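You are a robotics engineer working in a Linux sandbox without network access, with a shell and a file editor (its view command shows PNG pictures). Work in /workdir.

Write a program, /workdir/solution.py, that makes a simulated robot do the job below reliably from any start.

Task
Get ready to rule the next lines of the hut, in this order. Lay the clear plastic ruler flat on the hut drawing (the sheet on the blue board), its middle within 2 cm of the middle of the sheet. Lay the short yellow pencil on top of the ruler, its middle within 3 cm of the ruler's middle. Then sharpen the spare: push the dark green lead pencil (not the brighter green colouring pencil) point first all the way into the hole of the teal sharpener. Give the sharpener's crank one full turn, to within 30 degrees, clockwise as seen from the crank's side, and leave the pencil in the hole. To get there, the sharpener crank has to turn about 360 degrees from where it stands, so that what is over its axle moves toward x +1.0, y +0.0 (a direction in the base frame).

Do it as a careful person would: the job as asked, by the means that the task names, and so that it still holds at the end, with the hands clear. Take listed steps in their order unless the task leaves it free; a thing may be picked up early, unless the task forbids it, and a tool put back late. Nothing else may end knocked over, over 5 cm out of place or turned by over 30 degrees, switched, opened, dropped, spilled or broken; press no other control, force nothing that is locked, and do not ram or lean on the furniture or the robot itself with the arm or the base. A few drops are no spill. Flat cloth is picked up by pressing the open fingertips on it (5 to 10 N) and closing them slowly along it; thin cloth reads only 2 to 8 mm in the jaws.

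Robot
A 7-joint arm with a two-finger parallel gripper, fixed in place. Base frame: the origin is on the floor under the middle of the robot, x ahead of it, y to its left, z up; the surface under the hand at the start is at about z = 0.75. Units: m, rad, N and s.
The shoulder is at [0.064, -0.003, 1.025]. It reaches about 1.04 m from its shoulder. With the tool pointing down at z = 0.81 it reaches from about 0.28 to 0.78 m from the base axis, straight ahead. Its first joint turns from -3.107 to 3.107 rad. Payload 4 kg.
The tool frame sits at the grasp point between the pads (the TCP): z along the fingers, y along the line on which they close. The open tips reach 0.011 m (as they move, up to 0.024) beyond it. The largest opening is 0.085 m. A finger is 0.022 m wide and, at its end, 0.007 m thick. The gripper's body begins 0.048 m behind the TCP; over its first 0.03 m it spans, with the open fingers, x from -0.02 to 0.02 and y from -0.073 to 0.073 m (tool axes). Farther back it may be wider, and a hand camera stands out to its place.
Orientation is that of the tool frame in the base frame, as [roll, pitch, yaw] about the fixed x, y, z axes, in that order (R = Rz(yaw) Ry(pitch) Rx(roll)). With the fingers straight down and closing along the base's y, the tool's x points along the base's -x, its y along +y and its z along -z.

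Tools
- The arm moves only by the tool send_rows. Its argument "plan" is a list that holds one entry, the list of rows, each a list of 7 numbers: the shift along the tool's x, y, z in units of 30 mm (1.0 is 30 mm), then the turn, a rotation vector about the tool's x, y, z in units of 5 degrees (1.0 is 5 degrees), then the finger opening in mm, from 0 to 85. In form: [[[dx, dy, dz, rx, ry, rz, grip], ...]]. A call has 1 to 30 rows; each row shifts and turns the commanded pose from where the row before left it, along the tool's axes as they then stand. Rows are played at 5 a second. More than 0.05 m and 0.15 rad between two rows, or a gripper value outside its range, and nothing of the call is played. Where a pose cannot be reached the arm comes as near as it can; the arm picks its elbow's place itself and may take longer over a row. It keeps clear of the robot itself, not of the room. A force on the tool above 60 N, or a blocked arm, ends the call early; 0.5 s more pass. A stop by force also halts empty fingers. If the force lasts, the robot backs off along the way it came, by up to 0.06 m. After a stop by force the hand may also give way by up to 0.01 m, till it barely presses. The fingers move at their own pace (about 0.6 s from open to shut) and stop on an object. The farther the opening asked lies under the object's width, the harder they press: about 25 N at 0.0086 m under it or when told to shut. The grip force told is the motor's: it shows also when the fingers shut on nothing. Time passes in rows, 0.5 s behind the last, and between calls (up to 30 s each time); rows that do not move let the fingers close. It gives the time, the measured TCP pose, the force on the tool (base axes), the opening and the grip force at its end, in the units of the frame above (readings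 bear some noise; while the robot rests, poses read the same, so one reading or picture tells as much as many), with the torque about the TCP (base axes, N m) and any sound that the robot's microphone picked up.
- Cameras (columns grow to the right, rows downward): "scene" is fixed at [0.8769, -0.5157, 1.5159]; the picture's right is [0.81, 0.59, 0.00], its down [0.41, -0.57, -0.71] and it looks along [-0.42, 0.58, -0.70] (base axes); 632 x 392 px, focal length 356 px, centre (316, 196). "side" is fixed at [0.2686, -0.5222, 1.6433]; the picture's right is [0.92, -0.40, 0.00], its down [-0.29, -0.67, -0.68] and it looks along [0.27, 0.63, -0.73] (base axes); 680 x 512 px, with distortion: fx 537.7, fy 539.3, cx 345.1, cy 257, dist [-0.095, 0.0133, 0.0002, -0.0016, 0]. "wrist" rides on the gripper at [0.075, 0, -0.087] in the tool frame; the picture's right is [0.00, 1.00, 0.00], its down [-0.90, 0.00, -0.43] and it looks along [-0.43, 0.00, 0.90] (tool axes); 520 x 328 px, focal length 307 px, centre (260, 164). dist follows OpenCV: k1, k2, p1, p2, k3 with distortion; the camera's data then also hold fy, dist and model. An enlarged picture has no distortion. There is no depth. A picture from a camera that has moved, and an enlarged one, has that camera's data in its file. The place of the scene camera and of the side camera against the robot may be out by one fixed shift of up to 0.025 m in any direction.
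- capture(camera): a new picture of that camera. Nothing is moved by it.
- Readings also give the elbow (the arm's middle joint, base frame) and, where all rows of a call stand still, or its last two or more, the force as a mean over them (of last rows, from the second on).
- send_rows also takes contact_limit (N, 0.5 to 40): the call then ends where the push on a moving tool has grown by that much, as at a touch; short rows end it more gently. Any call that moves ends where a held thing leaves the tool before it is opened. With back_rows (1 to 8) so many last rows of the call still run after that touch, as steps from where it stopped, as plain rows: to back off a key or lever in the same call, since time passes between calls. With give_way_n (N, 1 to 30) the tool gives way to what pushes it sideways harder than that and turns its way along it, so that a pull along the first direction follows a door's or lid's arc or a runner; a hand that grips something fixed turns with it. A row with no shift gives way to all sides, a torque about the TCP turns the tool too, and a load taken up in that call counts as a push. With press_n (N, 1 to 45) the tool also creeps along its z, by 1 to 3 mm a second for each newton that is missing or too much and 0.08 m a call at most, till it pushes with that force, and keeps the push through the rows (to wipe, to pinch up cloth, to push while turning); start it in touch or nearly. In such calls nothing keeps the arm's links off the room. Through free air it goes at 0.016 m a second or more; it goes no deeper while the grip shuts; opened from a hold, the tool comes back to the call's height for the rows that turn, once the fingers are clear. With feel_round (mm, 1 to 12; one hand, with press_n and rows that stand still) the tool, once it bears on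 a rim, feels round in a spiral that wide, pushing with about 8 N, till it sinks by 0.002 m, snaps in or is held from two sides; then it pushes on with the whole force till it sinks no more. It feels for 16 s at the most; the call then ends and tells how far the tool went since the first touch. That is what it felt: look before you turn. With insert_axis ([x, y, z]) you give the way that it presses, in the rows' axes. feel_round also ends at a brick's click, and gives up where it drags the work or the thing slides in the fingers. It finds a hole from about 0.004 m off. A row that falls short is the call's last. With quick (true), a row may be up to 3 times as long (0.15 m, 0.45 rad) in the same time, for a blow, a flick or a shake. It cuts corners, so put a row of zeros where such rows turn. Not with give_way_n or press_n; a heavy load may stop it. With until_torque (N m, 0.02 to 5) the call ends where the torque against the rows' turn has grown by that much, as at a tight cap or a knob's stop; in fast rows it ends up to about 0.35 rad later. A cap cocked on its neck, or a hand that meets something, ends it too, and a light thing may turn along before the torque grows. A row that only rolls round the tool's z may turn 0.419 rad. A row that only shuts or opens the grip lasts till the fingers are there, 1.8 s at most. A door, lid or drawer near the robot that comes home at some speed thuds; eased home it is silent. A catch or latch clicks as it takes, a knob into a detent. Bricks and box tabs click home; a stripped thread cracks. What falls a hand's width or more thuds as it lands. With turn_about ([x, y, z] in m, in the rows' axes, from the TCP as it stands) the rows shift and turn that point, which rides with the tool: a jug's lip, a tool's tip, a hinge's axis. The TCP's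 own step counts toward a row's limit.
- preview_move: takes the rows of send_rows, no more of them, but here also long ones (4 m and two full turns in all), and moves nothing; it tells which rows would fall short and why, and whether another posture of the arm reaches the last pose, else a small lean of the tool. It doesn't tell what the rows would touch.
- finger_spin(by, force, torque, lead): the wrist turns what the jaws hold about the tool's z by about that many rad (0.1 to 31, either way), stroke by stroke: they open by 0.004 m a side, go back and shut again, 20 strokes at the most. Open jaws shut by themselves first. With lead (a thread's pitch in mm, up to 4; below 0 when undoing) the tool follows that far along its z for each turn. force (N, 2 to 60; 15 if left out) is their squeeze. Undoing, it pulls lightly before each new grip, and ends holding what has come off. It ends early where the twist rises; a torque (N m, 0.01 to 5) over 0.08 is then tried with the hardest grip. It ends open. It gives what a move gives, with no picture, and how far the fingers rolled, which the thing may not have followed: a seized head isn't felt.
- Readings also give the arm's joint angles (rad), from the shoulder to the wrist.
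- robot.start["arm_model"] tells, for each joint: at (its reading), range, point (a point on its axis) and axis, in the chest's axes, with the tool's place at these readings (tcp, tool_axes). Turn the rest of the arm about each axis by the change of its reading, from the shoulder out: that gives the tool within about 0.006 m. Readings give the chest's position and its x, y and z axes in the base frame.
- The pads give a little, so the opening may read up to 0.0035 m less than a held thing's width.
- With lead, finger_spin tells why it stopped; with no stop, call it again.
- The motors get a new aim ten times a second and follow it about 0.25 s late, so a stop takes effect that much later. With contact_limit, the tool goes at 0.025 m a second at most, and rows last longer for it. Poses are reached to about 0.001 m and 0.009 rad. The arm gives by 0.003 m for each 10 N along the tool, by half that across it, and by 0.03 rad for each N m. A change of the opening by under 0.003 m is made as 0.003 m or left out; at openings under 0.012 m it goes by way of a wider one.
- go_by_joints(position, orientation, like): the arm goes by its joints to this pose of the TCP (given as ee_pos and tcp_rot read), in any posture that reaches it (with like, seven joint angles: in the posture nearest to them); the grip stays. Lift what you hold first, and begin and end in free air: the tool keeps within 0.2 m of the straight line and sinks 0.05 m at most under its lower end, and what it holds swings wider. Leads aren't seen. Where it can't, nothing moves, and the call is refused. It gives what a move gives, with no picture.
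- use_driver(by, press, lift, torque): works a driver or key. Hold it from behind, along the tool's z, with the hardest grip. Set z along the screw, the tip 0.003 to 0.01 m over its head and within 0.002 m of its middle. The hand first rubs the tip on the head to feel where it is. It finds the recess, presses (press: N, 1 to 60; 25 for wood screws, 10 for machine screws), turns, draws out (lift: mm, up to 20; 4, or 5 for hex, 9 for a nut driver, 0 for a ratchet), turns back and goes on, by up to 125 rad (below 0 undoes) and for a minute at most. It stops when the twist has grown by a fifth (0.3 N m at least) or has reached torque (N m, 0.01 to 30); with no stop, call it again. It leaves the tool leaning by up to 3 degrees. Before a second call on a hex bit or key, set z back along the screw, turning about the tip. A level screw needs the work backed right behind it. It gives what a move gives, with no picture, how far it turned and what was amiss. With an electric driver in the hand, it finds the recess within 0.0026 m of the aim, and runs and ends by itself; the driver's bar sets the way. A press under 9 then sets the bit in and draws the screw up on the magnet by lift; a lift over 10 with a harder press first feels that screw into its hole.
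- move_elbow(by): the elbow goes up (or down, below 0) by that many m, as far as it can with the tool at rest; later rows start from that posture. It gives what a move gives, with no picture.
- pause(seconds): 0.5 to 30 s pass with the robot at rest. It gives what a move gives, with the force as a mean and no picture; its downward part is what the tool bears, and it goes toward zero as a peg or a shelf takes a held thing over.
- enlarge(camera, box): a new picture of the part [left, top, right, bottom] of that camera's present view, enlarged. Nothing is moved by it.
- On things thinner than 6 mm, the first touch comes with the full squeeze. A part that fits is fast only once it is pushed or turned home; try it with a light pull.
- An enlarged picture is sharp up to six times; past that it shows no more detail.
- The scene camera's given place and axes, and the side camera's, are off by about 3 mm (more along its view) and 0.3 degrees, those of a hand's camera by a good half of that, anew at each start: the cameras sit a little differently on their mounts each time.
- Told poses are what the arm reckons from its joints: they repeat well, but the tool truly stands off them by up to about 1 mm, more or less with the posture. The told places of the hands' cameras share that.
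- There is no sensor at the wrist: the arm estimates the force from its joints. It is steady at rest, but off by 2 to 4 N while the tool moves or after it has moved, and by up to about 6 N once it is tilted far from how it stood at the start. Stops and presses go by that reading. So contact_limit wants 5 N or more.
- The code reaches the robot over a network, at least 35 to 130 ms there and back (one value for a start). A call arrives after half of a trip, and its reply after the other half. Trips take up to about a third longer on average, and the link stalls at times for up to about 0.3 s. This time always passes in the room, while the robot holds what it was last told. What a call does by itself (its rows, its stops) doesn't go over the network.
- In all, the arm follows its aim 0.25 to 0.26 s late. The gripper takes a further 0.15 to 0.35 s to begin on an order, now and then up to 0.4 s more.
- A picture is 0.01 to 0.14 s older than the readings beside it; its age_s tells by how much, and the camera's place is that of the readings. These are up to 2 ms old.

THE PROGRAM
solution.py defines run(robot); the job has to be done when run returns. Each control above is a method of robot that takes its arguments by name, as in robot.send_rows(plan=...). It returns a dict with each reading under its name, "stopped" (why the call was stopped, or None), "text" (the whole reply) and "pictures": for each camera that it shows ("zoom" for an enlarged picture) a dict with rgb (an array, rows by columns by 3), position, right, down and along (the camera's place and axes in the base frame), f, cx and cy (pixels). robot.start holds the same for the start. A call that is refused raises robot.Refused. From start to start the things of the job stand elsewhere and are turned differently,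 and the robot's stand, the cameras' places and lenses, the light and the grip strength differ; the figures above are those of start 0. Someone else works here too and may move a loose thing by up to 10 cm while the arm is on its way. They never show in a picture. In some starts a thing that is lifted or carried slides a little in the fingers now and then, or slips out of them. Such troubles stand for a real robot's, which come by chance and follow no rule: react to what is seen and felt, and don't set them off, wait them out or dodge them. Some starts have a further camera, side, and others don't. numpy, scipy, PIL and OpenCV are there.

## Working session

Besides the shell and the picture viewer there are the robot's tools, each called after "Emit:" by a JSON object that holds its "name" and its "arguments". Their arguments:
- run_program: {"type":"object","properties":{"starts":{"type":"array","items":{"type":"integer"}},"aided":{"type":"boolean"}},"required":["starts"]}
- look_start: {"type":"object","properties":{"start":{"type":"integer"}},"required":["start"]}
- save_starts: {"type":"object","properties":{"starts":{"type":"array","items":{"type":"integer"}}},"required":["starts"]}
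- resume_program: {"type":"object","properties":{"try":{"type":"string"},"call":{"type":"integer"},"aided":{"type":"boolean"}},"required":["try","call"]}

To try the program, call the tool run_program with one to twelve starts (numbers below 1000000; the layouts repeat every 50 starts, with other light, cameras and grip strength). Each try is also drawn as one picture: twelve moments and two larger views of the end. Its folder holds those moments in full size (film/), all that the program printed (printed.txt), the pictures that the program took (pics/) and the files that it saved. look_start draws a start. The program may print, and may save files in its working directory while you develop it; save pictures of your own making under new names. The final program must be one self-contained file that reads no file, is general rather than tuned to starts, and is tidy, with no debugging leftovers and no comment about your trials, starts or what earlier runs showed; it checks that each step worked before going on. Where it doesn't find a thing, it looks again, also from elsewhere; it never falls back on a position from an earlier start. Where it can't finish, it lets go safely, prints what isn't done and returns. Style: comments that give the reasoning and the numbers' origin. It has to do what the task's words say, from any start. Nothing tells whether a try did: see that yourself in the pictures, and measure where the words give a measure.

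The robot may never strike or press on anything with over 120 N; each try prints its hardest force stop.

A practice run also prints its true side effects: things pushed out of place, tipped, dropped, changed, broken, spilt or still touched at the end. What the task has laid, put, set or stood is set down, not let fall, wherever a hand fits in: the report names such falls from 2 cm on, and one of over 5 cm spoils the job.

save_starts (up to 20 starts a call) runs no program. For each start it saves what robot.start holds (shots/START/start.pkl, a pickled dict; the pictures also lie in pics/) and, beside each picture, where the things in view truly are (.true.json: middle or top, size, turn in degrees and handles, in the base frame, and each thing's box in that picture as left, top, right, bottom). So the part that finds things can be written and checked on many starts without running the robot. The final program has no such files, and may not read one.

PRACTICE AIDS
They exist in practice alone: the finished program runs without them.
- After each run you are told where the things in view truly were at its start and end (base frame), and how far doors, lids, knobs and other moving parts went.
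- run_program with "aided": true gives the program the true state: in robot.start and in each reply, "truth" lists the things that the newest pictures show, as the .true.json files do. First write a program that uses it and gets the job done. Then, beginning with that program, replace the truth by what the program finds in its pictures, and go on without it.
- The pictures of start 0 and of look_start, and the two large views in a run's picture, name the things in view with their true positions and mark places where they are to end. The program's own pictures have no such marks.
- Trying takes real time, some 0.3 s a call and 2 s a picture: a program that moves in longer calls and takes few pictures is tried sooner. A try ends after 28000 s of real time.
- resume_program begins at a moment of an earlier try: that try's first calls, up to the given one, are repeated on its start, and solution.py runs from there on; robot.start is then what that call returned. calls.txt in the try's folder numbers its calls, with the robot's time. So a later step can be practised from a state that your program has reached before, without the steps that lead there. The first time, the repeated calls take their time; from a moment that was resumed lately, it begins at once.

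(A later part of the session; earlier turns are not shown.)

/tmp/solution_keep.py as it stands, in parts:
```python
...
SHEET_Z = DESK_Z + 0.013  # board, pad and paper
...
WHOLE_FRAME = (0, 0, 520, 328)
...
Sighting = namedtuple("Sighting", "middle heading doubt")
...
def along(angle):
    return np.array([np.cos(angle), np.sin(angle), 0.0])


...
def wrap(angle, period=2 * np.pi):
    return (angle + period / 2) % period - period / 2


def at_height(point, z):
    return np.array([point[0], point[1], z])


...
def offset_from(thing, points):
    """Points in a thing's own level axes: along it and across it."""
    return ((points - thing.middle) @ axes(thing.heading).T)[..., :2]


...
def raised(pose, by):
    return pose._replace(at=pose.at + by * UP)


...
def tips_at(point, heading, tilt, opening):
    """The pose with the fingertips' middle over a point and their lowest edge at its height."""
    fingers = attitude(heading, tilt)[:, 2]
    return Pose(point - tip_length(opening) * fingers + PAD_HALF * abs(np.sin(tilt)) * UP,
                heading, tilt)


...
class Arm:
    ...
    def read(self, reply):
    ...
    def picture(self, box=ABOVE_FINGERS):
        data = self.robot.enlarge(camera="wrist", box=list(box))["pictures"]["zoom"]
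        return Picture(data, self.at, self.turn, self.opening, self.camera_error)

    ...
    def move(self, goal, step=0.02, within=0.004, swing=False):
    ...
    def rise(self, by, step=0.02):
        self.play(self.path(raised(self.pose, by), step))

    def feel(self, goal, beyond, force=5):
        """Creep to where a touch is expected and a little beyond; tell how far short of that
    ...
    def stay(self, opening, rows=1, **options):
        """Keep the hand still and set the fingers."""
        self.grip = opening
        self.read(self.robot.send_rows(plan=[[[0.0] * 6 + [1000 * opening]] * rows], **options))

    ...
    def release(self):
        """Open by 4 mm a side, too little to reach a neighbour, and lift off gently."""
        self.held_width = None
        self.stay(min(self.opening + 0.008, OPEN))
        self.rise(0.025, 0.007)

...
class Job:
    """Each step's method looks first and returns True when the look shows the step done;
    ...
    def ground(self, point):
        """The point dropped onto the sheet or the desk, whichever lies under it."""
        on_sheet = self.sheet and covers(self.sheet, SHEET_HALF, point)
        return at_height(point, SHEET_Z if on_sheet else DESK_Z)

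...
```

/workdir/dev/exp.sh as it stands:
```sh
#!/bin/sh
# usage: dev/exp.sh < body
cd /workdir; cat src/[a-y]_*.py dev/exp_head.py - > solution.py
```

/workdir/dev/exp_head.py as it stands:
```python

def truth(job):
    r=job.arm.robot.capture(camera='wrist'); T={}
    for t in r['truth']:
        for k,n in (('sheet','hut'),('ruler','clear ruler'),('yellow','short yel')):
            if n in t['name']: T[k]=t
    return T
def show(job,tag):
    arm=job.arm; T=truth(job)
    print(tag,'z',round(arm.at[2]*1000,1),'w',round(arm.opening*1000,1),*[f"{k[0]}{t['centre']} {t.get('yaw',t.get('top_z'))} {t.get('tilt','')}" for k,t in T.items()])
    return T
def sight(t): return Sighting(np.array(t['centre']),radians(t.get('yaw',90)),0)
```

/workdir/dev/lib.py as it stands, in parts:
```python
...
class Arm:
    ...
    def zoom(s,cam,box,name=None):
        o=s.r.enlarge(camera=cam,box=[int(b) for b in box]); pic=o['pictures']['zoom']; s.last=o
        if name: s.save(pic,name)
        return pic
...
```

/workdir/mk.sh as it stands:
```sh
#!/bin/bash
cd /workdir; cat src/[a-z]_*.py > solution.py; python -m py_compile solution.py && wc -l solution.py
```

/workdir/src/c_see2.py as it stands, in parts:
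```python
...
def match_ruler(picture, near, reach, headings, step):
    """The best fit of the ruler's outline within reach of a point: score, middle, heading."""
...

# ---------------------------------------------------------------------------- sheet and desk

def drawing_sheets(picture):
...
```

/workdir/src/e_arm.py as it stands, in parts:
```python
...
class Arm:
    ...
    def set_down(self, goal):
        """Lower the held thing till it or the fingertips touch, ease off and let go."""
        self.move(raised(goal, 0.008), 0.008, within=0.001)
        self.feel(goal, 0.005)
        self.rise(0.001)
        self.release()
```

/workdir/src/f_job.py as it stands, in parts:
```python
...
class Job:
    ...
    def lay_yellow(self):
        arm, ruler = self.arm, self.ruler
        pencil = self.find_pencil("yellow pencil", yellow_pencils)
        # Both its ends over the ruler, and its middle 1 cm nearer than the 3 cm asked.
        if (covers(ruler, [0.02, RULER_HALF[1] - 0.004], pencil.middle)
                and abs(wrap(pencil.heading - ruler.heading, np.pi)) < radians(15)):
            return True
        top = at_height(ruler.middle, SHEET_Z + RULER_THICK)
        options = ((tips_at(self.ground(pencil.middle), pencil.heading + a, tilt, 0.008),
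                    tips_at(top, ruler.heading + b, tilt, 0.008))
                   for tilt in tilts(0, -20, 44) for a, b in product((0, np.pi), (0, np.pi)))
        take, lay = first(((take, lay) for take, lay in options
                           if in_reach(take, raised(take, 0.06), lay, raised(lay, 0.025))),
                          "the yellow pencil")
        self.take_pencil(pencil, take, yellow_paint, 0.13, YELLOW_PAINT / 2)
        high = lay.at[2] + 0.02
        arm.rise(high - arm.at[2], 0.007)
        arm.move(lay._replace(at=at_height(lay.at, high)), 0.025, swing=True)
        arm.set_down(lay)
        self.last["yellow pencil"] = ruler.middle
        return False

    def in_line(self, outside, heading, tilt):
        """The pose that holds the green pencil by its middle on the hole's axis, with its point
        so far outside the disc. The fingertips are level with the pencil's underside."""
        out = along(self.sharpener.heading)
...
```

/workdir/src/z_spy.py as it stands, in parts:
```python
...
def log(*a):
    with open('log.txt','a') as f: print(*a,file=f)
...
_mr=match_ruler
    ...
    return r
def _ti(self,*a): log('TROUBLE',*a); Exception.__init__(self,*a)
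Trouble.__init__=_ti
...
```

Emit:
{"name": "resume_program", "arguments": {"try": "044_start903945", "call": 82, "aided": true}}

```text
start 903945: the program ran to its end; ended at 254 s after 94 calls; force stops 0; side effects: none; picture: runs/054_start903945/film.png
truly, at the start (base frame, m): clear ruler middle [0.337, 0.278, 0.751], turned 0.0 degrees; green writing pad top [0.66, 0.548, 0.763], turned -90.0 degrees; short yellow pencil middle [0.527, 0.525, 0.754], turned -90.0 degrees; green soft lead pencil middle [0.466, 0.394, 0.754], turned -98.0 degrees; hole of the pencil sharpener top [0.65, -0.146, 0.824], turned -90.0 degrees; sharpener crank middle [0.65, -0.197, 0.8], turned to 0.0 degrees (shut 0.0, open 360.0); shavings drawer middle [0.65, -0.136, 0.768], slid to 0.0 (shut 0.0, open 0.05); long set square middle [0.599, -0.016, 0.751], turned -86.0 degrees
truly, at the end (base frame, m): clear ruler middle [0.655, 0.567, 0.764], turned -9.0 degrees; green writing pad top [0.66, 0.548, 0.763], turned -90.0 degrees; short yellow pencil middle [0.629, 0.553, 0.768], turned -142.0 degrees; green soft lead pencil middle [0.466, 0.394, 0.754], turned -98.0 degrees; hole of the pencil sharpener top [0.65, -0.146, 0.824], turned -90.0 degrees; sharpener crank middle [0.65, -0.197, 0.8], turned to 0.0 degrees (shut 0.0, open 360.0); drawing of the hut middle [0.642, 0.551, 0.764], its own corners [[0.74, 0.398, 0.763], [0.754, 0.695, 0.763], [0.544, 0.703, 0.763], [0.531, 0.408, 0.77]], 100% lying open; green writing pad middle [0.66, 0.548, 0.761], turned 92.0 degrees; blue lap board middle [0.668, 0.549, 0.755], turned 91.0 degrees; white eraser middle [0.58, 0.295, 0.756], turned -65.0 degrees; blank sheet of paper middle [0.915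, 0.52, 0.75], its own corners [[0.806, 0.666, 0.75], [0.814, 0.369, 0.75], [1.024, 0.374, 0.75], [1.016, 0.671, 0.75]], 100% lying open; protractor middle [0.686, 0.247, 0.751], turned -98.0 degrees; dish of green paint middle [0.89, 0.765, 0.759], turned -90.0 degrees; dish of red paint middle [0.85, 0.825, 0.759], turned -90.0 degrees; art brush middle [0.605, 0.95, 0.755], turned -88.0 degrees; art brush middle [0.565, 0.95, 0.755], turned -91.0 degrees
truly, parts that move: sharpener crank turns from 0 (shut) to 360 (open) degrees: 0 at the start, 0 to 0 on the way, 0 at the end; shavings drawer slides from 0 (shut) to 50 (open) mm: 0 at the start, 0 to 0 on the way, 0 at the end; lamp shade turns from -50 (shut) to 50 (open) degrees: -0 at the start, -0 to -0 on the way, -0 at the end
start z 808.6 w 39.6 r[0.638, 0.567, 0.764] 6.0 0 y[0.64, 0.534, 0.767] -171.0 123 s[0.641, 0.552, 0.763] 0.763 
ease 0.003 short 0.9 rose 1.7 w 0.0 z 812.9 w 0.0 r[0.639, 0.569, 0.764] 5.0 0 y[0.644, 0.537, 0.767] -164.0 119 s[0.643, 0.552, 0.763] 0.763 
   laid z 817.3 w 7.9 r[0.641, 0.568, 0.765] 4.0 0 y[0.644, 0.536, 0.767] -165.0 120 s[0.643, 0.552, 0.763] 0.763 
ease 0.002 short 0.8 rose 1.6 w 0.0 z 812.4 w 0.0 r[0.64, 0.562, 0.764] 5.0 0 y[0.644, 0.533, 0.767] -169.0 120 s[0.644, 0.552, 0.763] 0.763 
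   laid z 814.3 w 7.9 r[0.64, 0.56, 0.764] 5.0 1 y[0.644, 0.532, 0.767] -168.0 120 s[0.643, 0.551, 0.764] 0.768 
ease 0.002 short 0.6 rose 2.2 w 0.0 z 811.6 w 0.0 r[0.64, 0.569, 0.764] 4.0 0 y[0.645, 0.532, 0.767] -175.0 120 s[0.643, 0.552, 0.763] 0.763 
   laid z 817.4 w 7.9 r[0.64, 0.568, 0.764] 3.0 0 y[0.644, 0.533, 0.767] -175.0 120 s[0.642, 0.552, 0.763] 0.763 
ease 0.001 short 0.5 rose 0.1 w 7.9 z 806.9 w 7.9 r[0.652, 0.562, 0.764] -4.0 0 y[0.644, 0.534, 0.784] -175.0 120 s[0.642, 0.552, 0.763] 0.763 
   laid z 818.5 w 16.0 r[0.652, 0.563, 0.764] -4.0 0 y[0.621, 0.564, 0.768] -140.0 120 s[0.642, 0.552, 0.763] 0.763 
ease 0.001 short 0.8 rose 0.2 w 7.2 z 807.3 w 7.2 r[0.654, 0.56, 0.764] -4.0 0 y[0.621, 0.564, 0.786] -139.0 87 s[0.643, 0.55, 0.763] 0.765 
   laid z 818.1 w 15.1 r[0.653, 0.559, 0.764] -3.0 0 y[0.631, 0.513, 0.767] -139.0 90 s[0.643, 0.551, 0.763] 0.766 
ease 0.0 short -0.1 rose 0.0 w 7.9 z 805.9 w 7.9 r[0.654, 0.57, 0.764] -7.0 0 y[0.63, 0.513, 0.787] -139.0 109 s[0.644, 0.552, 0.764] 0.775 
   laid z 813.7 w 15.7 r[0.655, 0.567, 0.764] -9.0 0 y[0.629, 0.553, 0.768] -142.0 118 s[0.642, 0.551, 0.764] 0.775
```

```bash
cd /workdir; cat > dev/yel.py <<'E'
import glob,re,sys,numpy as np
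for r in sys.argv[1:]:
    try: L=open(r+'/log.txt').read().split('\n')
    except: continue
    ev=[]; ph=''; R=None; S=None; n=0; out=[]
    for l in L:
        if l.startswith('* '): ph=l[2:] if l[2:] in('lay_ruler','lay_yellow','insert_green','turn_crank') else ph
        m=re.match(r'= find (\w+)[a-z ]*\[(.*?)\] (\S+) doubt (\S+)',l)
        if m:
            p=np.array([float(x) for x in m[2].split()]); h=np.radians(float(m[3]))
            if m[1]=='sheet': S=p
            if m[1]=='ruler':
                if n and R is not None:
                    d=(p-R[0])[:2]*1000; out.append(f'ruler moved {d.round().astype(int)} off {np.linalg.norm((p-S)[:2])*1000:.0f} d{m[4]}')
                else: R=(p,h)
            if m[1]=='yellow' and R is not None:
                n+=1; c,s=np.cos(R[1]),np.sin(R[1]); d=(p-R[0])*1000
                out.append(f'({c*d[0]+s*d[1]:.0f},{-s*d[0]+c*d[1]:.0f},{(np.degrees(h-R[1])+90)%180-90:.0f}°)')
        if l.startswith('TROUBLE') and ph=='lay_yellow': out.append('!'+l[8:18])
    if any('!' in o for o in out) or n>3 or '-a' in sys.argv: print(r[5:],*out)
E
python dev/yel.py runs/03[0-9]_* runs/04[0-2]_*
```

```text
038_start301 (-126,-9,-89°) !it slipped (-138,-7,-88°) !it slipped (-35,-85,-46°) (-2,-3,-1°) ruler moved [ 6 -8] off 13 d0.77 (-1,-3,-1°)
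038_start307 (-345,36,90°) !it slipped (-161,65,50°) (2,0,0°) ruler moved [0 1] off 2 d0.40 (1,-0,0°)
038_start309 (-205,216,45°) !it slipped (-198,209,56°) (5,-0,-0°) ruler moved [ 1 -2] off 3 d0.39 (5,-0,-0°)
039_start320 (-203,-193,88°) !it slipped (-202,-193,89°) (4,-2,-2°) ruler moved [ 0 -5] off 2 d0.40 (4,-2,-2°)
039_start321 (-304,-8,-90°) !it slipped (-156,7,-82°) !it slipped (-213,-35,-9°) (-3,2,-1°) ruler moved [0 1] off 2 d0.40 (-3,2,-1°)
040_start322 (-383,-1,-90°) !it is no l (-288,-4,79°) (-2,2,-1°) ruler moved [-1  1] off 1 d0.39 (-2,2,-1°)
040_start325 (-254,75,-90°) !it slipped (-2,-1,0°) ruler moved [ 1 -1] off 2 d0.40 (-2,-1,0°)
040_start326 (-247,-218,-90°) !it slipped (-250,-219,88°) (4,0,1°) ruler moved [0 1] off 2 d0.40 (4,0,1°)
040_start327 (-234,87,-90°) !it slipped (-268,38,-19°) (-4,2,0°) ruler moved [1 4] off 1 d0.53 (-4,2,-0°)
040_start329 (-172,222,90°) !it slipped (7,4,1°) ruler moved [0 2] off 4 d0.40 (6,4,0°)
041_start333 (-357,52,89°) !it slipped (-185,50,47°) (-0,2,0°) ruler moved [-1  2] off 4 d0.39 (0,2,0°)
041_start340 (-391,31,-90°) !it slipped (-183,35,-40°) (2,-2,0°) ruler moved [ 0 -3] off 1 d0.41 (2,-1,0°)
042_start346 (-193,-44,90°) !it slipped (-192,-41,-88°) !it is no l (-162,22,-88°) (2,4,-0°) ruler moved [-1  1] off 2 d0.44 (2,4,0°)
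```

```bash
cd /workdir; dev/exp.sh <<'E'
def run(robot):
    job=Job(robot); arm=job.arm; arm.grip=0
    arm.rise(0.002); arm.release(); arm.rise(0.03)
    T=show(job,'start'); job.sheet=sight(T['sheet']); tilt=radians(22)
    spots=[([-0.03,-0.06],40),([-0.02,-0.01],50),([-0.04,0.04],20),([-0.03,-0.022],0),([-0.05,-0.03],70),([0,0],0)]
    for k,op in enumerate([0.017]+[0.0125]*6+[0.017]*5):
        p=sight(T['yellow']); h=radians(40)+wrap(p.heading-radians(40),np.pi)
        take=tips_at(job.ground(p.middle),h,tilt,0.008)
        arm.grip=op; arm.move(raised(take,0.03),within=0.002,swing=True); arm.move(raised(take,0.01),0.005,within=0.0007)
        s=arm.feel(take,0.004)
        arm.stay(0); w=arm.opening
        arm.rise(0.025,0.007); T=show(job,f'op {op*1000} short {s*1000:.1f}')
        if w<0.003: continue
        r=sight(T['ruler']); d,a=spots[k%6]
        spot=at_height(r.middle+np.r_[d,0],SHEET_Z+(0.002 if abs(d[1])<0.012 else 0))
        lay=tips_at(spot,radians(a),tilt,0.008)
        arm.move(raised(lay,0.02),swing=True); arm.move(raised(lay,0.008),0.008,within=0.001); arm.feel(lay,0.005); arm.rise(0.0025); arm.release()
        T=show(job,'   laid'); arm.picture(WHOLE_FRAME)
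E
```

```text
(no output)
```

Emit:
{"name": "resume_program", "arguments": {"try": "044_start903945", "call": 54, "aided": true}}

```text
start 903945: the program ran to its end; ended at 355 s after 200 calls; force stops 0; side effects: none; picture: runs/055_start903945/film.png
truly, at the start (base frame, m): clear ruler middle [0.337, 0.278, 0.751], turned 0.0 degrees; green writing pad top [0.66, 0.548, 0.763], turned -90.0 degrees; short yellow pencil middle [0.527, 0.525, 0.754], turned -90.0 degrees; green soft lead pencil middle [0.466, 0.394, 0.754], turned -98.0 degrees; hole of the pencil sharpener top [0.65, -0.146, 0.824], turned -90.0 degrees; sharpener crank middle [0.65, -0.197, 0.8], turned to 0.0 degrees (shut 0.0, open 360.0); shavings drawer middle [0.65, -0.136, 0.768], slid to 0.0 (shut 0.0, open 0.05); long set square middle [0.599, -0.016, 0.751], turned -86.0 degrees
truly, at the end (base frame, m): clear ruler middle [0.675, 0.558, 0.764], turned 4.0 degrees; green writing pad top [0.66, 0.548, 0.763], turned -90.0 degrees; short yellow pencil middle [0.673, 0.547, 0.769], turned 170.0 degrees; green soft lead pencil middle [0.466, 0.394, 0.754], turned -98.0 degrees; hole of the pencil sharpener top [0.65, -0.146, 0.824], turned -90.0 degrees; sharpener crank middle [0.65, -0.197, 0.8], turned to 0.0 degrees (shut 0.0, open 360.0); drawing of the hut middle [0.663, 0.551, 0.764], its own corners [[0.789, 0.421, 0.763], [0.744, 0.714, 0.763], [0.536, 0.682, 0.763], [0.582, 0.388, 0.763]], 100% lying open; green writing pad middle [0.66, 0.548, 0.761], turned 93.0 degrees; blue lap board middle [0.668, 0.549, 0.755], turned 91.0 degrees; blank sheet of paper middle [0.915, 0.52, 0.75], its own corners [[0.806, 0.666, 0.75], [0.814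, 0.369, 0.75], [1.024, 0.374, 0.75], [1.016, 0.671, 0.75]], 100% lying open; white eraser middle [0.58, 0.295, 0.756], turned -65.0 degrees; protractor middle [0.686, 0.247, 0.751], turned -98.0 degrees; dish of green paint middle [0.89, 0.765, 0.759], turned -90.0 degrees; dish of red paint middle [0.85, 0.825, 0.759], turned -90.0 degrees; watercolour box middle [0.705, 0.935, 0.757], turned -90.0 degrees; dish of blue paint middle [0.925, 0.835, 0.759], turned -90.0 degrees
truly, parts that move: sharpener crank turns from 0 (shut) to 360 (open) degrees: 0 at the start, 0 to 0 on the way, 0 at the end; shavings drawer slides from 0 (shut) to 50 (open) mm: 0 at the start, 0 to 0 on the way, 0 at the end
 817.6 w 16.0 r[0.669, 0.539, 0.764] -13.0 0 y[0.645, 0.527, 0.768] -130.0 3 s[0.66, 0.551, 0.763] 0.763 
op 12.5 short 0.6 z 814.7 w 7.9 r[0.664, 0.536, 0.764] -13.0 0 y[0.645, 0.527, 0.792] -130.0 2 s[0.656, 0.551, 0.763] 0.763 
   laid z 817.4 w 7.9 r[0.665, 0.536, 0.764] -13.0 1 y[0.643, 0.545, 0.768] -139.0 60 s[0.656, 0.551, 0.763] 0.763 
op 12.5 short 1.7 z 815.5 w 7.9 r[0.665, 0.536, 0.764] -13.0 1 y[0.644, 0.546, 0.795] -139.0 59 s[0.656, 0.551, 0.763] 0.767 
   laid z 817.0 w 16.4 r[0.663, 0.533, 0.764] -10.0 0 y[0.636, 0.514, 0.767] 180.0 60 s[0.655, 0.551, 0.763] 0.766 
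op 12.5 short 0.7 z 815.3 w 7.9 r[0.663, 0.532, 0.764] -9.0 0 y[0.636, 0.514, 0.791] 179.0 60 s[0.655, 0.549, 0.763] 0.767 
   laid z 818.6 w 16.0 r[0.662, 0.533, 0.764] -8.0 0 y[0.613, 0.502, 0.767] -110.0 60 s[0.653, 0.549, 0.763] 0.766 
op 12.5 short 0.6 z 815.1 w 7.9 r[0.659, 0.538, 0.764] -13.0 2 y[0.613, 0.502, 0.792] -109.0 58 s[0.653, 0.549, 0.763] 0.765 
   laid z 813.5 w 15.7 r[0.658, 0.542, 0.764] -14.0 2 y[0.659, 0.539, 0.769] -177.0 58 s[0.653, 0.55, 0.763] 0.766 
op 12.5 short 1.0 z 810.4 w 7.2 r[0.658, 0.541, 0.764] -16.0 1 y[0.657, 0.539, 0.789] -178.0 30 s[0.652, 0.55, 0.764] 0.768 
   laid z 817.6 w 15.1 r[0.659, 0.542, 0.765] -17.0 5 y[0.627, 0.481, 0.767] -140.0 30 s[0.652, 0.551, 0.764] 0.768 
op 17.0 short 0.6 z 814.5 w 7.9 r[0.66, 0.543, 0.765] -16.0 4 y[0.627, 0.481, 0.791] -138.0 52 s[0.653, 0.552, 0.764] 0.77 
   laid z 818.1 w 15.1 r[0.66, 0.544, 0.764] -17.0 2 y[0.638, 0.535, 0.769] -130.0 2 s[0.653, 0.552, 0.764] 0.769 
op 17.0 short 0.6 z 815.2 w 7.9 r[0.663, 0.543, 0.765] -16.0 4 y[0.639, 0.536, 0.794] -129.0 3 s[0.656, 0.551, 0.764] 0.77 
   laid z 817.8 w 16.0 r[0.664, 0.546, 0.764] -13.0 2 y[0.622, 0.586, 0.767] -162.0 17 s[0.657, 0.553, 0.764] 0.767 
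op 17.0 short 0.7 z 814.9 w 8.5 r[0.667, 0.55, 0.764] -9.0 2 y[0.617, 0.585, 0.767] -165.0 0 s[0.658, 0.553, 0.764] 0.769 
   laid z 816.8 w 7.9 r[0.668, 0.555, 0.764] -5.0 0 y[0.614, 0.587, 0.767] -162.0 1 s[0.658, 0.555, 0.764] 0.769 
op 17.0 short 0.9 z 815.4 w 8.5 r[0.669, 0.553, 0.765] 2.0 6 y[0.614, 0.588, 0.793] -164.0 2 s[0.66, 0.552, 0.764] 0.771 
   laid z 817.7 w 17.3 r[0.67, 0.553, 0.765] 2.0 4 y[0.619, 0.521, 0.769] -111.0 4 s[0.661, 0.552, 0.764] 0.771 
op 17.0 short 0.7 z 814.6 w 7.9 r[0.673, 0.554, 0.764] 3.0 2 y[0.62, 0.524, 0.792] -113.0 6 s[0.663, 0.552, 0.764] 0.769 
   laid z 811.3 w 16.0 r[0.675, 0.558, 0.764] 4.0 1 y[0.673, 0.547, 0.769] 170.0 6 s[0.663, 0.551, 0.764] 0.771
```

```bash
cd /workdir; head -8 runs/055_start903945/printed.txt; python - <<'E'
import cv2,numpy as np,glob
fs=sorted(glob.glob('runs/055_start903945/pics/*zoom.png'))
ims=[cv2.imread(f) for f in fs][:12]
for k,i in enumerate(ims): cv2.putText(i,str(k),(5,25),0,0.8,(0,0,255),2)
while len(ims)%3: ims.append(np.zeros_like(ims[0]))
cv2.imwrite('/tmp/m.png',np.vstack([np.hstack(ims[k:k+3]) for k in range(0,len(ims),3)]))
E
```

```text
start z 847.1 w 35.6 r[0.655, 0.549, 0.764] 0.0 0 y[0.527, 0.525, 0.754] -90.0 0 s[0.655, 0.55, 0.763] 0.763 
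op 17.0 short -0.2 z 801.4 w 7.9 r[0.655, 0.549, 0.764] 0.0 0 y[0.526, 0.525, 0.779] -90.0 1 s[0.655, 0.55, 0.763] 0.763 
   laid z 817.5 w 16.0 r[0.653, 0.547, 0.764] 2.0 0 y[0.625, 0.489, 0.767] -140.0 0 s[0.656, 0.55, 0.763] 0.763 
op 12.5 short 0.8 z 815.5 w 7.9 r[0.666, 0.537, 0.764] -13.0 0 y[0.625, 0.49, 0.793] -139.0 4 s[0.658, 0.55, 0.763] 0.763 
   laid z 817.6 w 16.0 r[0.669, 0.539, 0.764] -13.0 0 y[0.645, 0.527, 0.768] -130.0 3 s[0.66, 0.551, 0.763] 0.763 
op 12.5 short 0.6 z 814.7 w 7.9 r[0.664, 0.536, 0.764] -13.0 0 y[0.645, 0.527, 0.792] -130.0 2 s[0.656, 0.551, 0.763] 0.763 
   laid z 817.4 w 7.9 r[0.665, 0.536, 0.764] -13.0 1 y[0.643, 0.545, 0.768] -139.0 60 s[0.656, 0.551, 0.763] 0.763 
op 12.5 short 1.7 z 815.5 w 7.9 r[0.665, 0.536, 0.764] -13.0 1 y[0.644, 0.546, 0.795] -139.0 59 s[0.656, 0.551, 0.763] 0.767 
```

View /tmp/m.png

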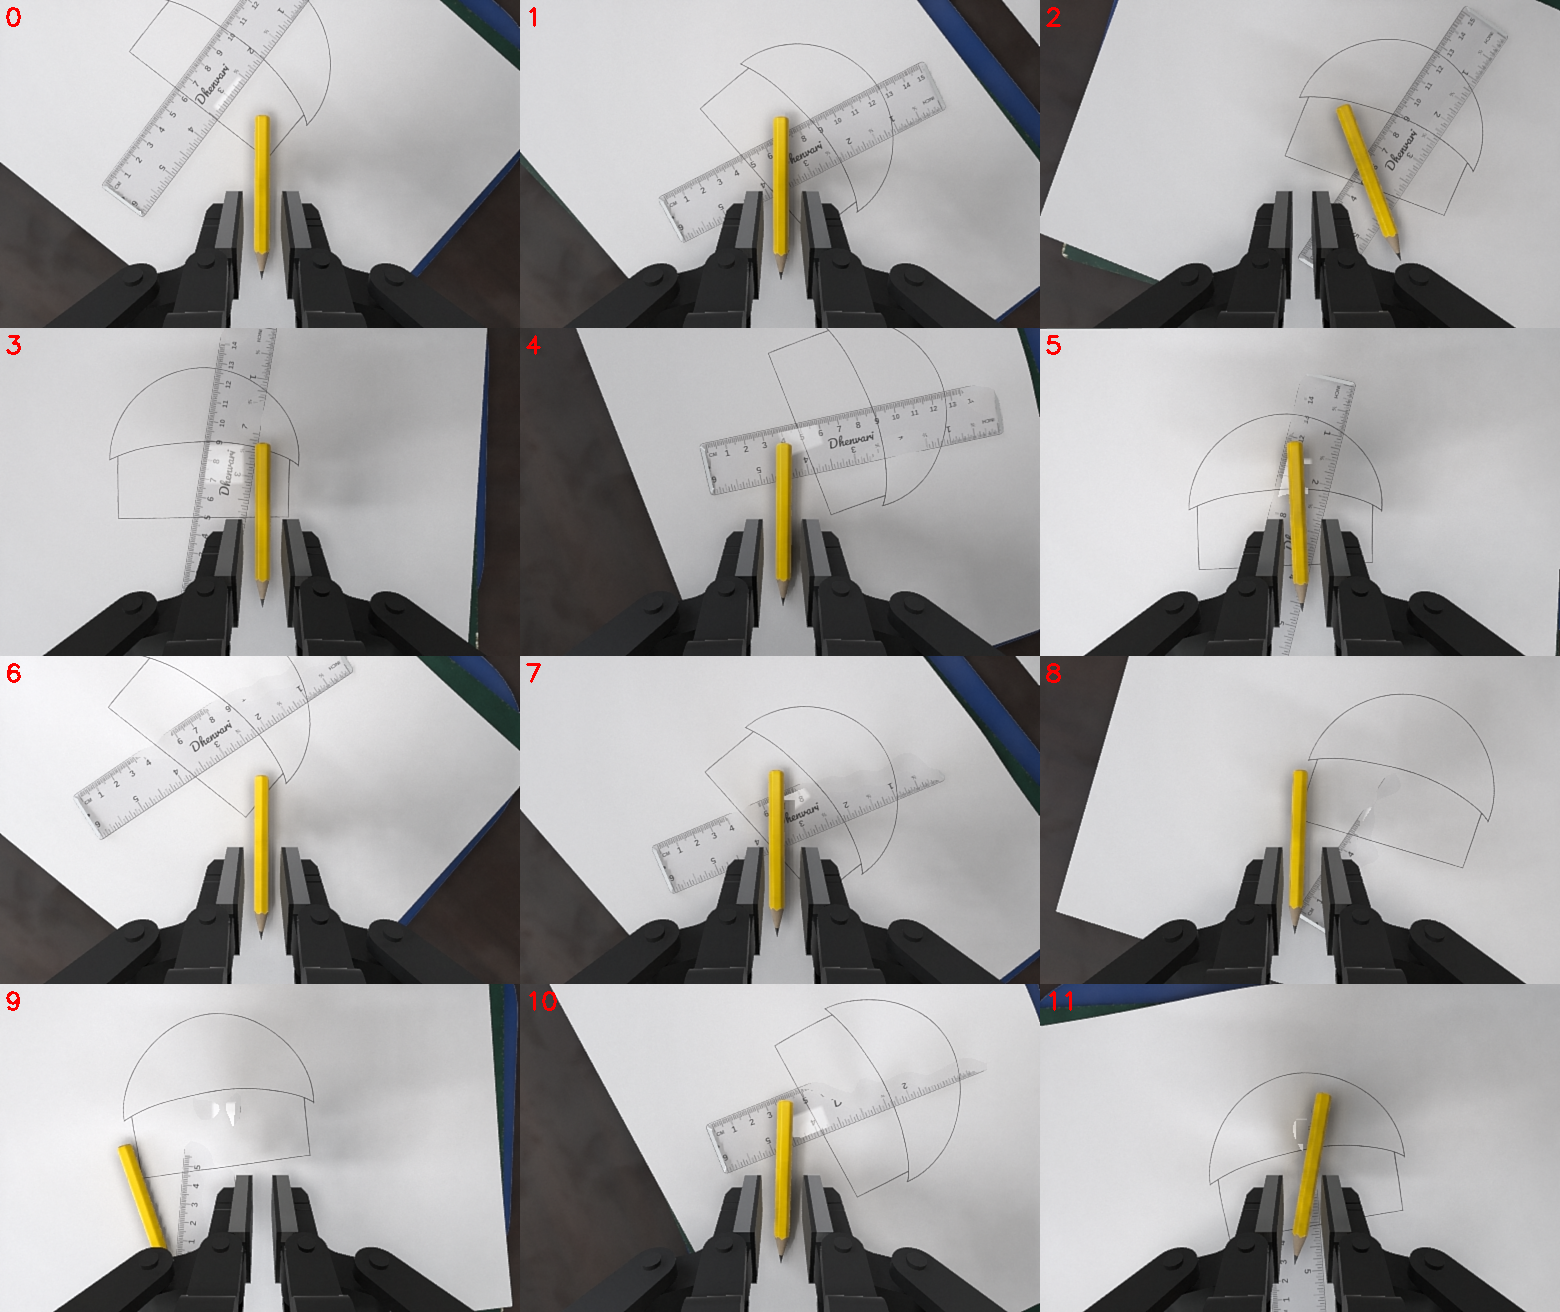

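```bash
cd /workdir; cat dev/ed.py; cp -r src src_bak_044; python - <<'E'
import re
def sub(f,a,b):
    s=open(f).read(); assert s.count(a)==1,(f,a,s.count(a)); open(f,'w').write(s.replace(a,b))
sub('src/e_arm.py','''        """Lower the held thing till it or the fingertips touch, ease off and let go."""
        self.move(raised(goal, 0.008), 0.008, within=0.001)
        self.feel(goal, 0.005)
        self.rise(0.001)
''','''        """Lower the held thing till it or the fingertips touch, ease off and let go."""
        self.move(raised(goal, 0.008), 0.008, within=0.001)
        self.feel(goal, 0.005)
        # The touch bends the arm by 1.5 mm; tips that still rub as they open drag the paper.
        self.rise(0.0025)
''')
sub('src/c_see2.py','''# ---------------------------------------------------------------------------- sheet and desk
''','''def realigned(picture, ruler):
    """The ruler moved sideways and turned to where a low look shows its sides, if it does."""
    headings = ruler.heading + radians(np.arange(-20, 21, 2))
    score, middle, heading = match_ruler(picture, ruler.middle, 0.025, headings, 0.0005)
    seen = Sighting(middle, heading, ruler.doubt)
    middle = middle + offset_from(seen, ruler.middle)[0] * along(heading)
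    return seen._replace(middle=middle) if score > 2 else ruler


# ---------------------------------------------------------------------------- sheet and desk
''')
sub('src/f_job.py','''        arm.move(lay._replace(at=at_height(lay.at, high)), 0.025, swing=True)
        arm.set_down(lay)
        self.last["yellow pencil"] = ruler.middle
''','''        arm.move(lay._replace(at=at_height(lay.at, high)), 0.025, swing=True)
        # A finger that has touched the paper may have set the ruler adrift on it.
        self.ruler = realigned(arm.picture(WHOLE_FRAME), ruler)
        lay = tips_at(top + self.ruler.middle - ruler.middle,
                      lay.heading + self.ruler.heading - ruler.heading, lay.tilt, 0.008)
        arm.set_down(lay)
        self.last["yellow pencil"] = self.ruler.middle
''')
s=open('src/z_spy.py').read()
s=s.replace("def _ti(self,*a)","""_ra=realigned
def realigned(p,r):
    o=_ra(p,r); sc=_mr(p,r.middle,0.025,[o.heading],0.0005)[0]; t=[v for n,(v,t) in JOB.arm.robot.truth.items() if 'clear ruler' in n]
    log('= realigned',round(sc,2),(offset_from(r,o.middle)*1000).round(1),round(np.degrees(o.heading-r.heading),1),*(['err',(offset_from(o,np.array(t[0][0]))*1000).round(1),round(np.degrees(wrap(o.heading-radians(t[0][1]),np.pi)),1)] if t else []))
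    return o
def _ti(self,*a)""")
open('src/z_spy.py','w').write(s)
E
./mk.sh
```

```text
def sub(f,a,b):
    f='/workdir/src/'+f; s=open(f).read(); assert s.count(a)==1,(f,s.count(a),a); open(f,'w').write(s.replace(a,b))
def between(f,a,b,new):
    f='/workdir/src/'+f; s=open(f).read(); i=s.index(a); j=s.index(b,i); open(f,'w').write(s[:i]+new+s[j:])
1467 solution.py
```

Emit:
{"name": "run_program", "arguments": {"starts": [903945,153415,301,323,328,344], "aided": true}}

```text
start 903945: the program ran to its end; ended at 250 s after 151 calls; force stops 0; side effects: none; picture: runs/056_start903945/film.png
truly, at the start (base frame, m): clear ruler middle [0.337, 0.278, 0.751], turned 0.0 degrees; green writing pad top [0.66, 0.548, 0.763], turned -90.0 degrees; short yellow pencil middle [0.527, 0.525, 0.754], turned -90.0 degrees; green soft lead pencil middle [0.466, 0.394, 0.754], turned -98.0 degrees; hole of the pencil sharpener top [0.65, -0.146, 0.824], turned -90.0 degrees; sharpener crank middle [0.65, -0.197, 0.8], turned to 0.0 degrees (shut 0.0, open 360.0); shavings drawer middle [0.65, -0.136, 0.768], slid to 0.0 (shut 0.0, open 0.05); long set square middle [0.599, -0.016, 0.751], turned -86.0 degrees
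truly, at the end (base frame, m): clear ruler middle [0.661, 0.549, 0.764], turned -1.0 degrees; green writing pad top [0.66, 0.548, 0.763], turned -90.0 degrees; short yellow pencil middle [0.648, 0.547, 0.768], turned -179.0 degrees; green soft lead pencil middle [0.65, -0.071, 0.821], turned -91.0 degrees; hole of the pencil sharpener top [0.65, -0.146, 0.824], turned -90.0 degrees; sharpener crank middle [0.648, -0.197, 0.8], turned to 363.7 degrees (shut 0.0, open 360.0); long set square middle [0.599, -0.016, 0.751], turned -86.0 degrees; shavings drawer middle [0.65, -0.136, 0.768], slid to 0.0 (shut 0.0, open 0.05); even-sided set square middle [0.683, 0.114, 0.751], turned -86.0 degrees; green wax crayon middle [0.833, -0.036, 0.759], turned 0.0 degrees; red wax crayon middle [0.833, 0.01, 0.759], turned -2.0 degrees; brown wax crayon middle [0.833, -0.082, 0.759], turned 2.0 degrees; yellow wax crayon middle [0.837, -0.013, 0.759], turned 2.0 degrees; blue wax crayon middle [0.837, -0.059, 0.759], turned -2.0 degrees; orange crayon tray middle [0.835, -0.05, 0.757], turned -90.0 degrees; pink wax crayon middle [0.837, -0.105, 0.759], turned 0.0 degrees
truly, parts that move: sharpener crank turns from 0 (shut) to 360 (open) degrees: 0 at the start, -1.1 to 363.8 on the way, 363.7 at the end; shavings drawer slides from 0 (shut) to 50 (open) mm: 0 at the start, 0 to 0 on the way, 0 at the end; ink pad lid turns from 0 (shut) to 170 (open) degrees: 170 at the start, 170 to 170 on the way, 170 at the end; lamp shade turns from -50 (shut) to 50 (open) degrees: -0 at the start, -0 to -0 on the way, -0 at the end
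Done. The ruler lies 3 mm from the sheet's middle and the yellow pencil 7 mm from the ruler's; the green pencil is all the way in and the crank has turned 363 degrees.

start 153415: the program ran to its end; ended at 250 s after 144 calls; force stops 0; side effects: none; picture: runs/056_start153415/film.png
truly, at the start (base frame, m): clear ruler middle [0.423, 0.378, 0.751], turned 0.0 degrees; green writing pad top [0.66, 0.498, 0.763], turned -90.0 degrees; short yellow pencil middle [0.27, 0.628, 0.754], turned -90.0 degrees; green soft lead pencil middle [0.481, 0.091, 0.754], turned -114.0 degrees; hole of the pencil sharpener top [0.65, -0.196, 0.824], turned -90.0 degrees; sharpener crank middle [0.65, -0.247, 0.8], turned to 0.0 degrees (shut 0.0, open 360.0); white eraser middle [0.58, 0.245, 0.756], turned -65.0 degrees
truly, at the end (base frame, m): clear ruler middle [0.652, 0.499, 0.764], turned 0.0 degrees; green writing pad top [0.66, 0.498, 0.763], turned -90.0 degrees; short yellow pencil middle [0.649, 0.501, 0.768], turned -180.0 degrees; green soft lead pencil middle [0.65, -0.121, 0.821], turned -90.0 degrees; hole of the pencil sharpener top [0.65, -0.196, 0.824], turned -90.0 degrees; sharpener crank middle [0.648, -0.247, 0.8], turned to 363.9 degrees (shut 0.0, open 360.0); long set square middle [0.599, -0.066, 0.751], turned -86.0 degrees; shavings drawer middle [0.65, -0.186, 0.768], slid to 0.0 (shut 0.0, open 0.05); even-sided set square middle [0.683, 0.064, 0.751], turned -86.0 degrees; green wax crayon middle [0.833, -0.086, 0.759], turned 0.0 degrees; red wax crayon middle [0.833, -0.04, 0.759], turned -2.0 degrees; yellow wax crayon middle [0.837, -0.063, 0.759], turned 2.0 degrees; blue wax crayon middle [0.837, -0.109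, 0.759], turned -2.0 degrees; brown wax crayon middle [0.833, -0.132, 0.759], turned 2.0 degrees; orange crayon tray middle [0.835, -0.1, 0.757], turned -90.0 degrees; pink wax crayon middle [0.837, -0.155, 0.759], turned 0.0 degrees
truly, parts that move: sharpener crank turns from 0 (shut) to 360 (open) degrees: 0 at the start, -0.7 to 364 on the way, 363.9 at the end; lamp shade turns from -50 (shut) to 50 (open) degrees: -0 at the start, -0 to -0 on the way, -0 at the end; shavings drawer slides from 0 (shut) to 50 (open) mm: 0 at the start, 0 to 0 on the way, 0 at the end; ink pad lid turns from 0 (shut) to 170 (open) degrees: 170 at the start, 170 to 170 on the way, 170 at the end
Done. The ruler lies 2 mm from the sheet's middle and the yellow pencil 5 mm from the ruler's; the green pencil is all the way in and the crank has turned 363 degrees.

start 301: the program ran to its end; ended at 275 s after 159 calls; force stops 0; side effects: none; picture: runs/056_start301/film.png
truly, at the start (base frame, m): clear ruler middle [0.265, 0.161, 0.751], turned 0.0 degrees; green writing pad top [0.61, 0.548, 0.763], turned -90.0 degrees; short yellow pencil middle [0.481, 0.532, 0.754], turned -90.0 degrees; green soft lead pencil middle [0.421, -0.016, 0.754], turned 83.0 degrees; hole of the pencil sharpener top [0.6, -0.146, 0.824], turned -90.0 degrees; sharpener crank middle [0.6, -0.197, 0.8], turned to 0.0 degrees (shut 0.0, open 360.0); white eraser middle [0.53, 0.295, 0.756], turned -65.0 degrees
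truly, at the end (base frame, m): clear ruler middle [0.602, 0.546, 0.764], turned -21.0 degrees; green writing pad top [0.61, 0.547, 0.763], turned -90.0 degrees; short yellow pencil middle [0.596, 0.541, 0.768], turned 160.0 degrees; green soft lead pencil middle [0.6, -0.071, 0.821], turned -90.0 degrees; hole of the pencil sharpener top [0.6, -0.146, 0.824], turned -90.0 degrees; sharpener crank middle [0.598, -0.197, 0.8], turned to 364.5 degrees (shut 0.0, open 360.0); long set square middle [0.549, -0.016, 0.751], turned -86.0 degrees; shavings drawer middle [0.6, -0.136, 0.768], slid to 0.0 (shut 0.0, open 0.05); even-sided set square middle [0.633, 0.114, 0.751], turned -86.0 degrees; green wax crayon middle [0.783, -0.036, 0.759], turned 0.0 degrees; red wax crayon middle [0.783, 0.01, 0.759], turned -2.0 degrees; yellow wax crayon middle [0.787, -0.013, 0.759], turned 2.0 degrees; brown wax crayon middle [0.783, -0.082, 0.759], turned 2.0 degrees; blue wax crayon middle [0.787, -0.059, 0.759], turned -2.0 degrees; orange crayon tray middle [0.785, -0.05, 0.757], turned -90.0 degrees; pink wax crayon middle [0.787, -0.105, 0.759], turned 0.0 degrees
truly, parts that move: sharpener crank turns from 0 (shut) to 360 (open) degrees: 0 at the start, 0 to 364.5 on the way, 364.5 at the end; lamp shade turns from -50 (shut) to 50 (open) degrees: -0 at the start, -0 to -0 on the way, -0 at the end; shavings drawer slides from 0 (shut) to 50 (open) mm: 0 at the start, 0 to 0 on the way, 0 at the end; ink pad lid turns from 0 (shut) to 170 (open) degrees: 170 at the start, 170 to 170 on the way, 170 at the end
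Done. The ruler lies 3 mm from the sheet's middle and the yellow pencil 6 mm from the ruler's; the green pencil is all the way in and the crank has turned 363 degrees.

start 323: the program ran to its end; ended at 273 s after 160 calls; force stops 0; side effects: none; picture: runs/056_start323/film.png
truly, at the start (base frame, m): clear ruler middle [0.469, 0.189, 0.751], turned 0.0 degrees; green writing pad top [0.66, 0.548, 0.763], turned -90.0 degrees; short yellow pencil middle [0.354, 0.46, 0.754], turned -90.0 degrees; green soft lead pencil middle [0.305, 0.003, 0.754], turned 1.0 degrees; hole of the pencil sharpener top [0.65, -0.146, 0.824], turned -90.0 degrees; sharpener crank middle [0.65, -0.197, 0.8], turned to 0.0 degrees (shut 0.0, open 360.0); white eraser middle [0.58, 0.295, 0.756], turned -65.0 degrees; protractor middle [0.686, 0.247, 0.751], turned -98.0 degrees; even-sided set square middle [0.683, 0.114, 0.751], turned -86.0 degrees; lamp shade middle [0.684, 0.592, 1.272], turned to -0.0 degrees (shut -50.0, open 50.0)
truly, at the end (base frame, m): clear ruler middle [0.655, 0.553, 0.764], turned 0.0 degrees; green writing pad top [0.66, 0.548, 0.763], turned -90.0 degrees; short yellow pencil middle [0.652, 0.551, 0.768], turned 179.0 degrees; green soft lead pencil middle [0.65, -0.071, 0.821], turned -90.0 degrees; hole of the pencil sharpener top [0.65, -0.146, 0.824], turned -90.0 degrees; sharpener crank middle [0.648, -0.197, 0.8], turned to 364.3 degrees (shut 0.0, open 360.0); long set square middle [0.599, -0.016, 0.751], turned -86.0 degrees; shavings drawer middle [0.65, -0.136, 0.768], slid to 0.0 (shut 0.0, open 0.05); even-sided set square middle [0.683, 0.114, 0.751], turned -86.0 degrees; green wax crayon middle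 [0.833, -0.036, 0.759], turned 0.0 degrees; red wax crayon middle [0.833, 0.01, 0.759], turned -2.0 degrees; yellow wax crayon middle [0.837, -0.013, 0.759], turned 2.0 degrees; brown wax crayon middle [0.833, -0.082, 0.759], turned 2.0 degrees; blue wax crayon middle [0.837, -0.059, 0.759], turned -2.0 degrees; orange crayon tray middle [0.835, -0.05, 0.757], turned -90.0 degrees; pink wax crayon middle [0.837, -0.105, 0.759], turned 0.0 degrees
truly, parts that move: sharpener crank turns from 0 (shut) to 360 (open) degrees: 0 at the start, 0 to 364.3 on the way, 364.3 at the end; lamp shade turns from -50 (shut) to 50 (open) degrees: -0 at the start, -0 to -0 on the way, -0 at the end; shavings drawer slides from 0 (shut) to 50 (open) mm: 0 at the start, 0 to 0 on the way, 0 at the end; ink pad lid turns from 0 (shut) to 170 (open) degrees: 170 at the start, 170 to 170 on the way, 170 at the end
Done. The ruler lies 2 mm from the sheet's middle and the yellow pencil 4 mm from the ruler's; the green pencil is all the way in and the crank has turned 363 degrees.

start 328: the program ran to its end; ended at 252 s after 153 calls; force stops 0; side effects: none; picture: runs/056_start328/film.png
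truly, at the start (base frame, m): clear ruler middle [0.417, 0.175, 0.751], turned 0.0 degrees; green writing pad top [0.61, 0.398, 0.763], turned -90.0 degrees; short yellow pencil middle [0.397, 0.297, 0.754], turned -90.0 degrees; green soft lead pencil middle [0.303, -0.123, 0.754], turned -27.0 degrees; hole of the pencil sharpener top [0.6, -0.296, 0.824], turned -90.0 degrees; sharpener crank middle [0.6, -0.347, 0.8], turned to 0.0 degrees (shut 0.0, open 360.0); white eraser middle [0.53, 0.145, 0.756], turned -65.0 degrees; even-sided set square middle [0.633, -0.036, 0.751], turned -86.0 degrees; long set square middle [0.549, -0.166, 0.751], turned -86.0 degrees; protractor middle [0.636, 0.097, 0.751], turned -98.0 degrees; red coloured pencil middle [0.735, 0.019, 0.758], turned 89.0 degrees; orange coloured pencil middle [0.754, 0.012, 0.758], turned 90.0 degrees; shavings drawer middle [0.6, -0.286, 0.768], slid to 0.0 (shut 0.0, open 0.05); green coloured pencil middle [0.773, 0.016, 0.758], turned 91.0 degrees
truly, at the end (base frame, m): clear ruler middle [0.604, 0.398, 0.764], turned 0.0 degrees; green writing pad top [0.61, 0.398, 0.763], turned -90.0 degrees; short yellow pencil middle [0.6, 0.399, 0.768], turned 179.0 degrees; green soft lead pencil middle [0.6, -0.221, 0.821], turned -90.0 degrees; hole of the pencil sharpener top [0.6, -0.296, 0.824], turned -90.0 degrees; sharpener crank middle [0.598, -0.347, 0.8], turned to 364.9 degrees (shut 0.0, open 360.0); long set square middle [0.549, -0.166, 0.751], turned -86.0 degrees; shavings drawer middle [0.6, -0.286, 0.768], slid to 0.0 (shut 0.0, open 0.05); even-sided set square middle [0.633, -0.036, 0.751], turned -86.0 degrees; green wax crayon middle [0.783, -0.186, 0.759], turned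 0.0 degrees; red wax crayon middle [0.783, -0.14, 0.759], turned -2.0 degrees; yellow wax crayon middle [0.787, -0.163, 0.759], turned 2.0 degrees; blue wax crayon middle [0.787, -0.209, 0.759], turned -2.0 degrees; brown wax crayon middle [0.783, -0.232, 0.759], turned 2.0 degrees; orange crayon tray middle [0.785, -0.2, 0.757], turned -90.0 degrees; pink wax crayon middle [0.787, -0.255, 0.759], turned 0.0 degrees
truly, parts that move: sharpener crank turns from 0 (shut) to 360 (open) degrees: 0 at the start, 0 to 364.9 on the way, 364.9 at the end; shavings drawer slides from 0 (shut) to 50 (open) mm: 0 at the start, 0 to 0 on the way, 0 at the end; lamp shade turns from -50 (shut) to 50 (open) degrees: -0 at the start, -0 to -0 on the way, -0 at the end; ink pad lid turns from 0 (shut) to 170 (open) degrees: 170 at the start, 170 to 170 on the way, 170 at the end
Done. The ruler lies 0 mm from the sheet's middle and the yellow pencil 3 mm from the ruler's; the green pencil is all the way in and the crank has turned 363 degrees.

start 344: the program ran to its end; ended at 277 s after 176 calls; force stops 0; side effects: none; picture: runs/056_start344/film.png
truly, at the start (base frame, m): clear ruler middle [0.285, 0.171, 0.751], turned 0.0 degrees; green writing pad top [0.61, 0.398, 0.763], turned -90.0 degrees; short yellow pencil middle [0.393, 0.336, 0.754], turned -90.0 degrees; green soft lead pencil middle [0.258, -0.109, 0.754], turned -42.0 degrees; hole of the pencil sharpener top [0.6, -0.296, 0.824], turned -90.0 degrees; sharpener crank middle [0.6, -0.347, 0.8], turned to 0.0 degrees (shut 0.0, open 360.0); shavings drawer middle [0.6, -0.286, 0.768], slid to 0.0 (shut 0.0, open 0.05); long set square middle [0.549, -0.166, 0.751], turned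 -86.0 degrees
truly, at the end (base frame, m): clear ruler middle [0.606, 0.396, 0.764], turned -1.0 degrees; green writing pad top [0.61, 0.398, 0.763], turned -90.0 degrees; short yellow pencil middle [0.603, 0.397, 0.768], turned 179.0 degrees; green soft lead pencil middle [0.6, -0.221, 0.821], turned -89.0 degrees; hole of the pencil sharpener top [0.6, -0.296, 0.824], turned -90.0 degrees; sharpener crank middle [0.599, -0.347, 0.8], turned to 362.3 degrees (shut 0.0, open 360.0); long set square middle [0.545, -0.166, 0.751], turned -88.0 degrees; shavings drawer middle [0.6, -0.285, 0.768], slid to 0.0005 (shut 0.0, open 0.05); even-sided set square middle [0.633, -0.036, 0.751], turned -86.0 degrees; green wax crayon middle [0.783, -0.186, 0.759], turned 0.0 degrees; red wax crayon middle [0.783, -0.14, 0.759], turned -2.0 degrees; yellow wax crayon middle [0.787, -0.163, 0.759], turned 2.0 degrees; blue wax crayon middle [0.787, -0.209, 0.759], turned -2.0 degrees; brown wax crayon middle [0.783, -0.232, 0.759], turned 2.0 degrees; orange crayon tray middle [0.785, -0.2, 0.757], turned -90.0 degrees; pink wax crayon middle [0.787, -0.255, 0.759], turned 0.0 degrees
truly, parts that move: sharpener crank turns from 0 (shut) to 360 (open) degrees: 0 at the start, -1.7 to 362.3 on the way, 362.3 at the end; shavings drawer slides from 0 (shut) to 50 (open) mm: 0 at the start, 0 to 0.5 on the way, 0.5 at the end; lamp shade turns from -50 (shut) to 50 (open) degrees: -0 at the start, -0 to -0 on the way, -0 at the end; ink pad lid turns from 0 (shut) to 170 (open) degrees: 170 at the start, 170 to 170 on the way, 170 at the end
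Done. The ruler lies 4 mm from the sheet's middle and the yellow pencil 5 mm from the ruler's; the green pencil is all the way in and the crank has turned 363 degrees.
```

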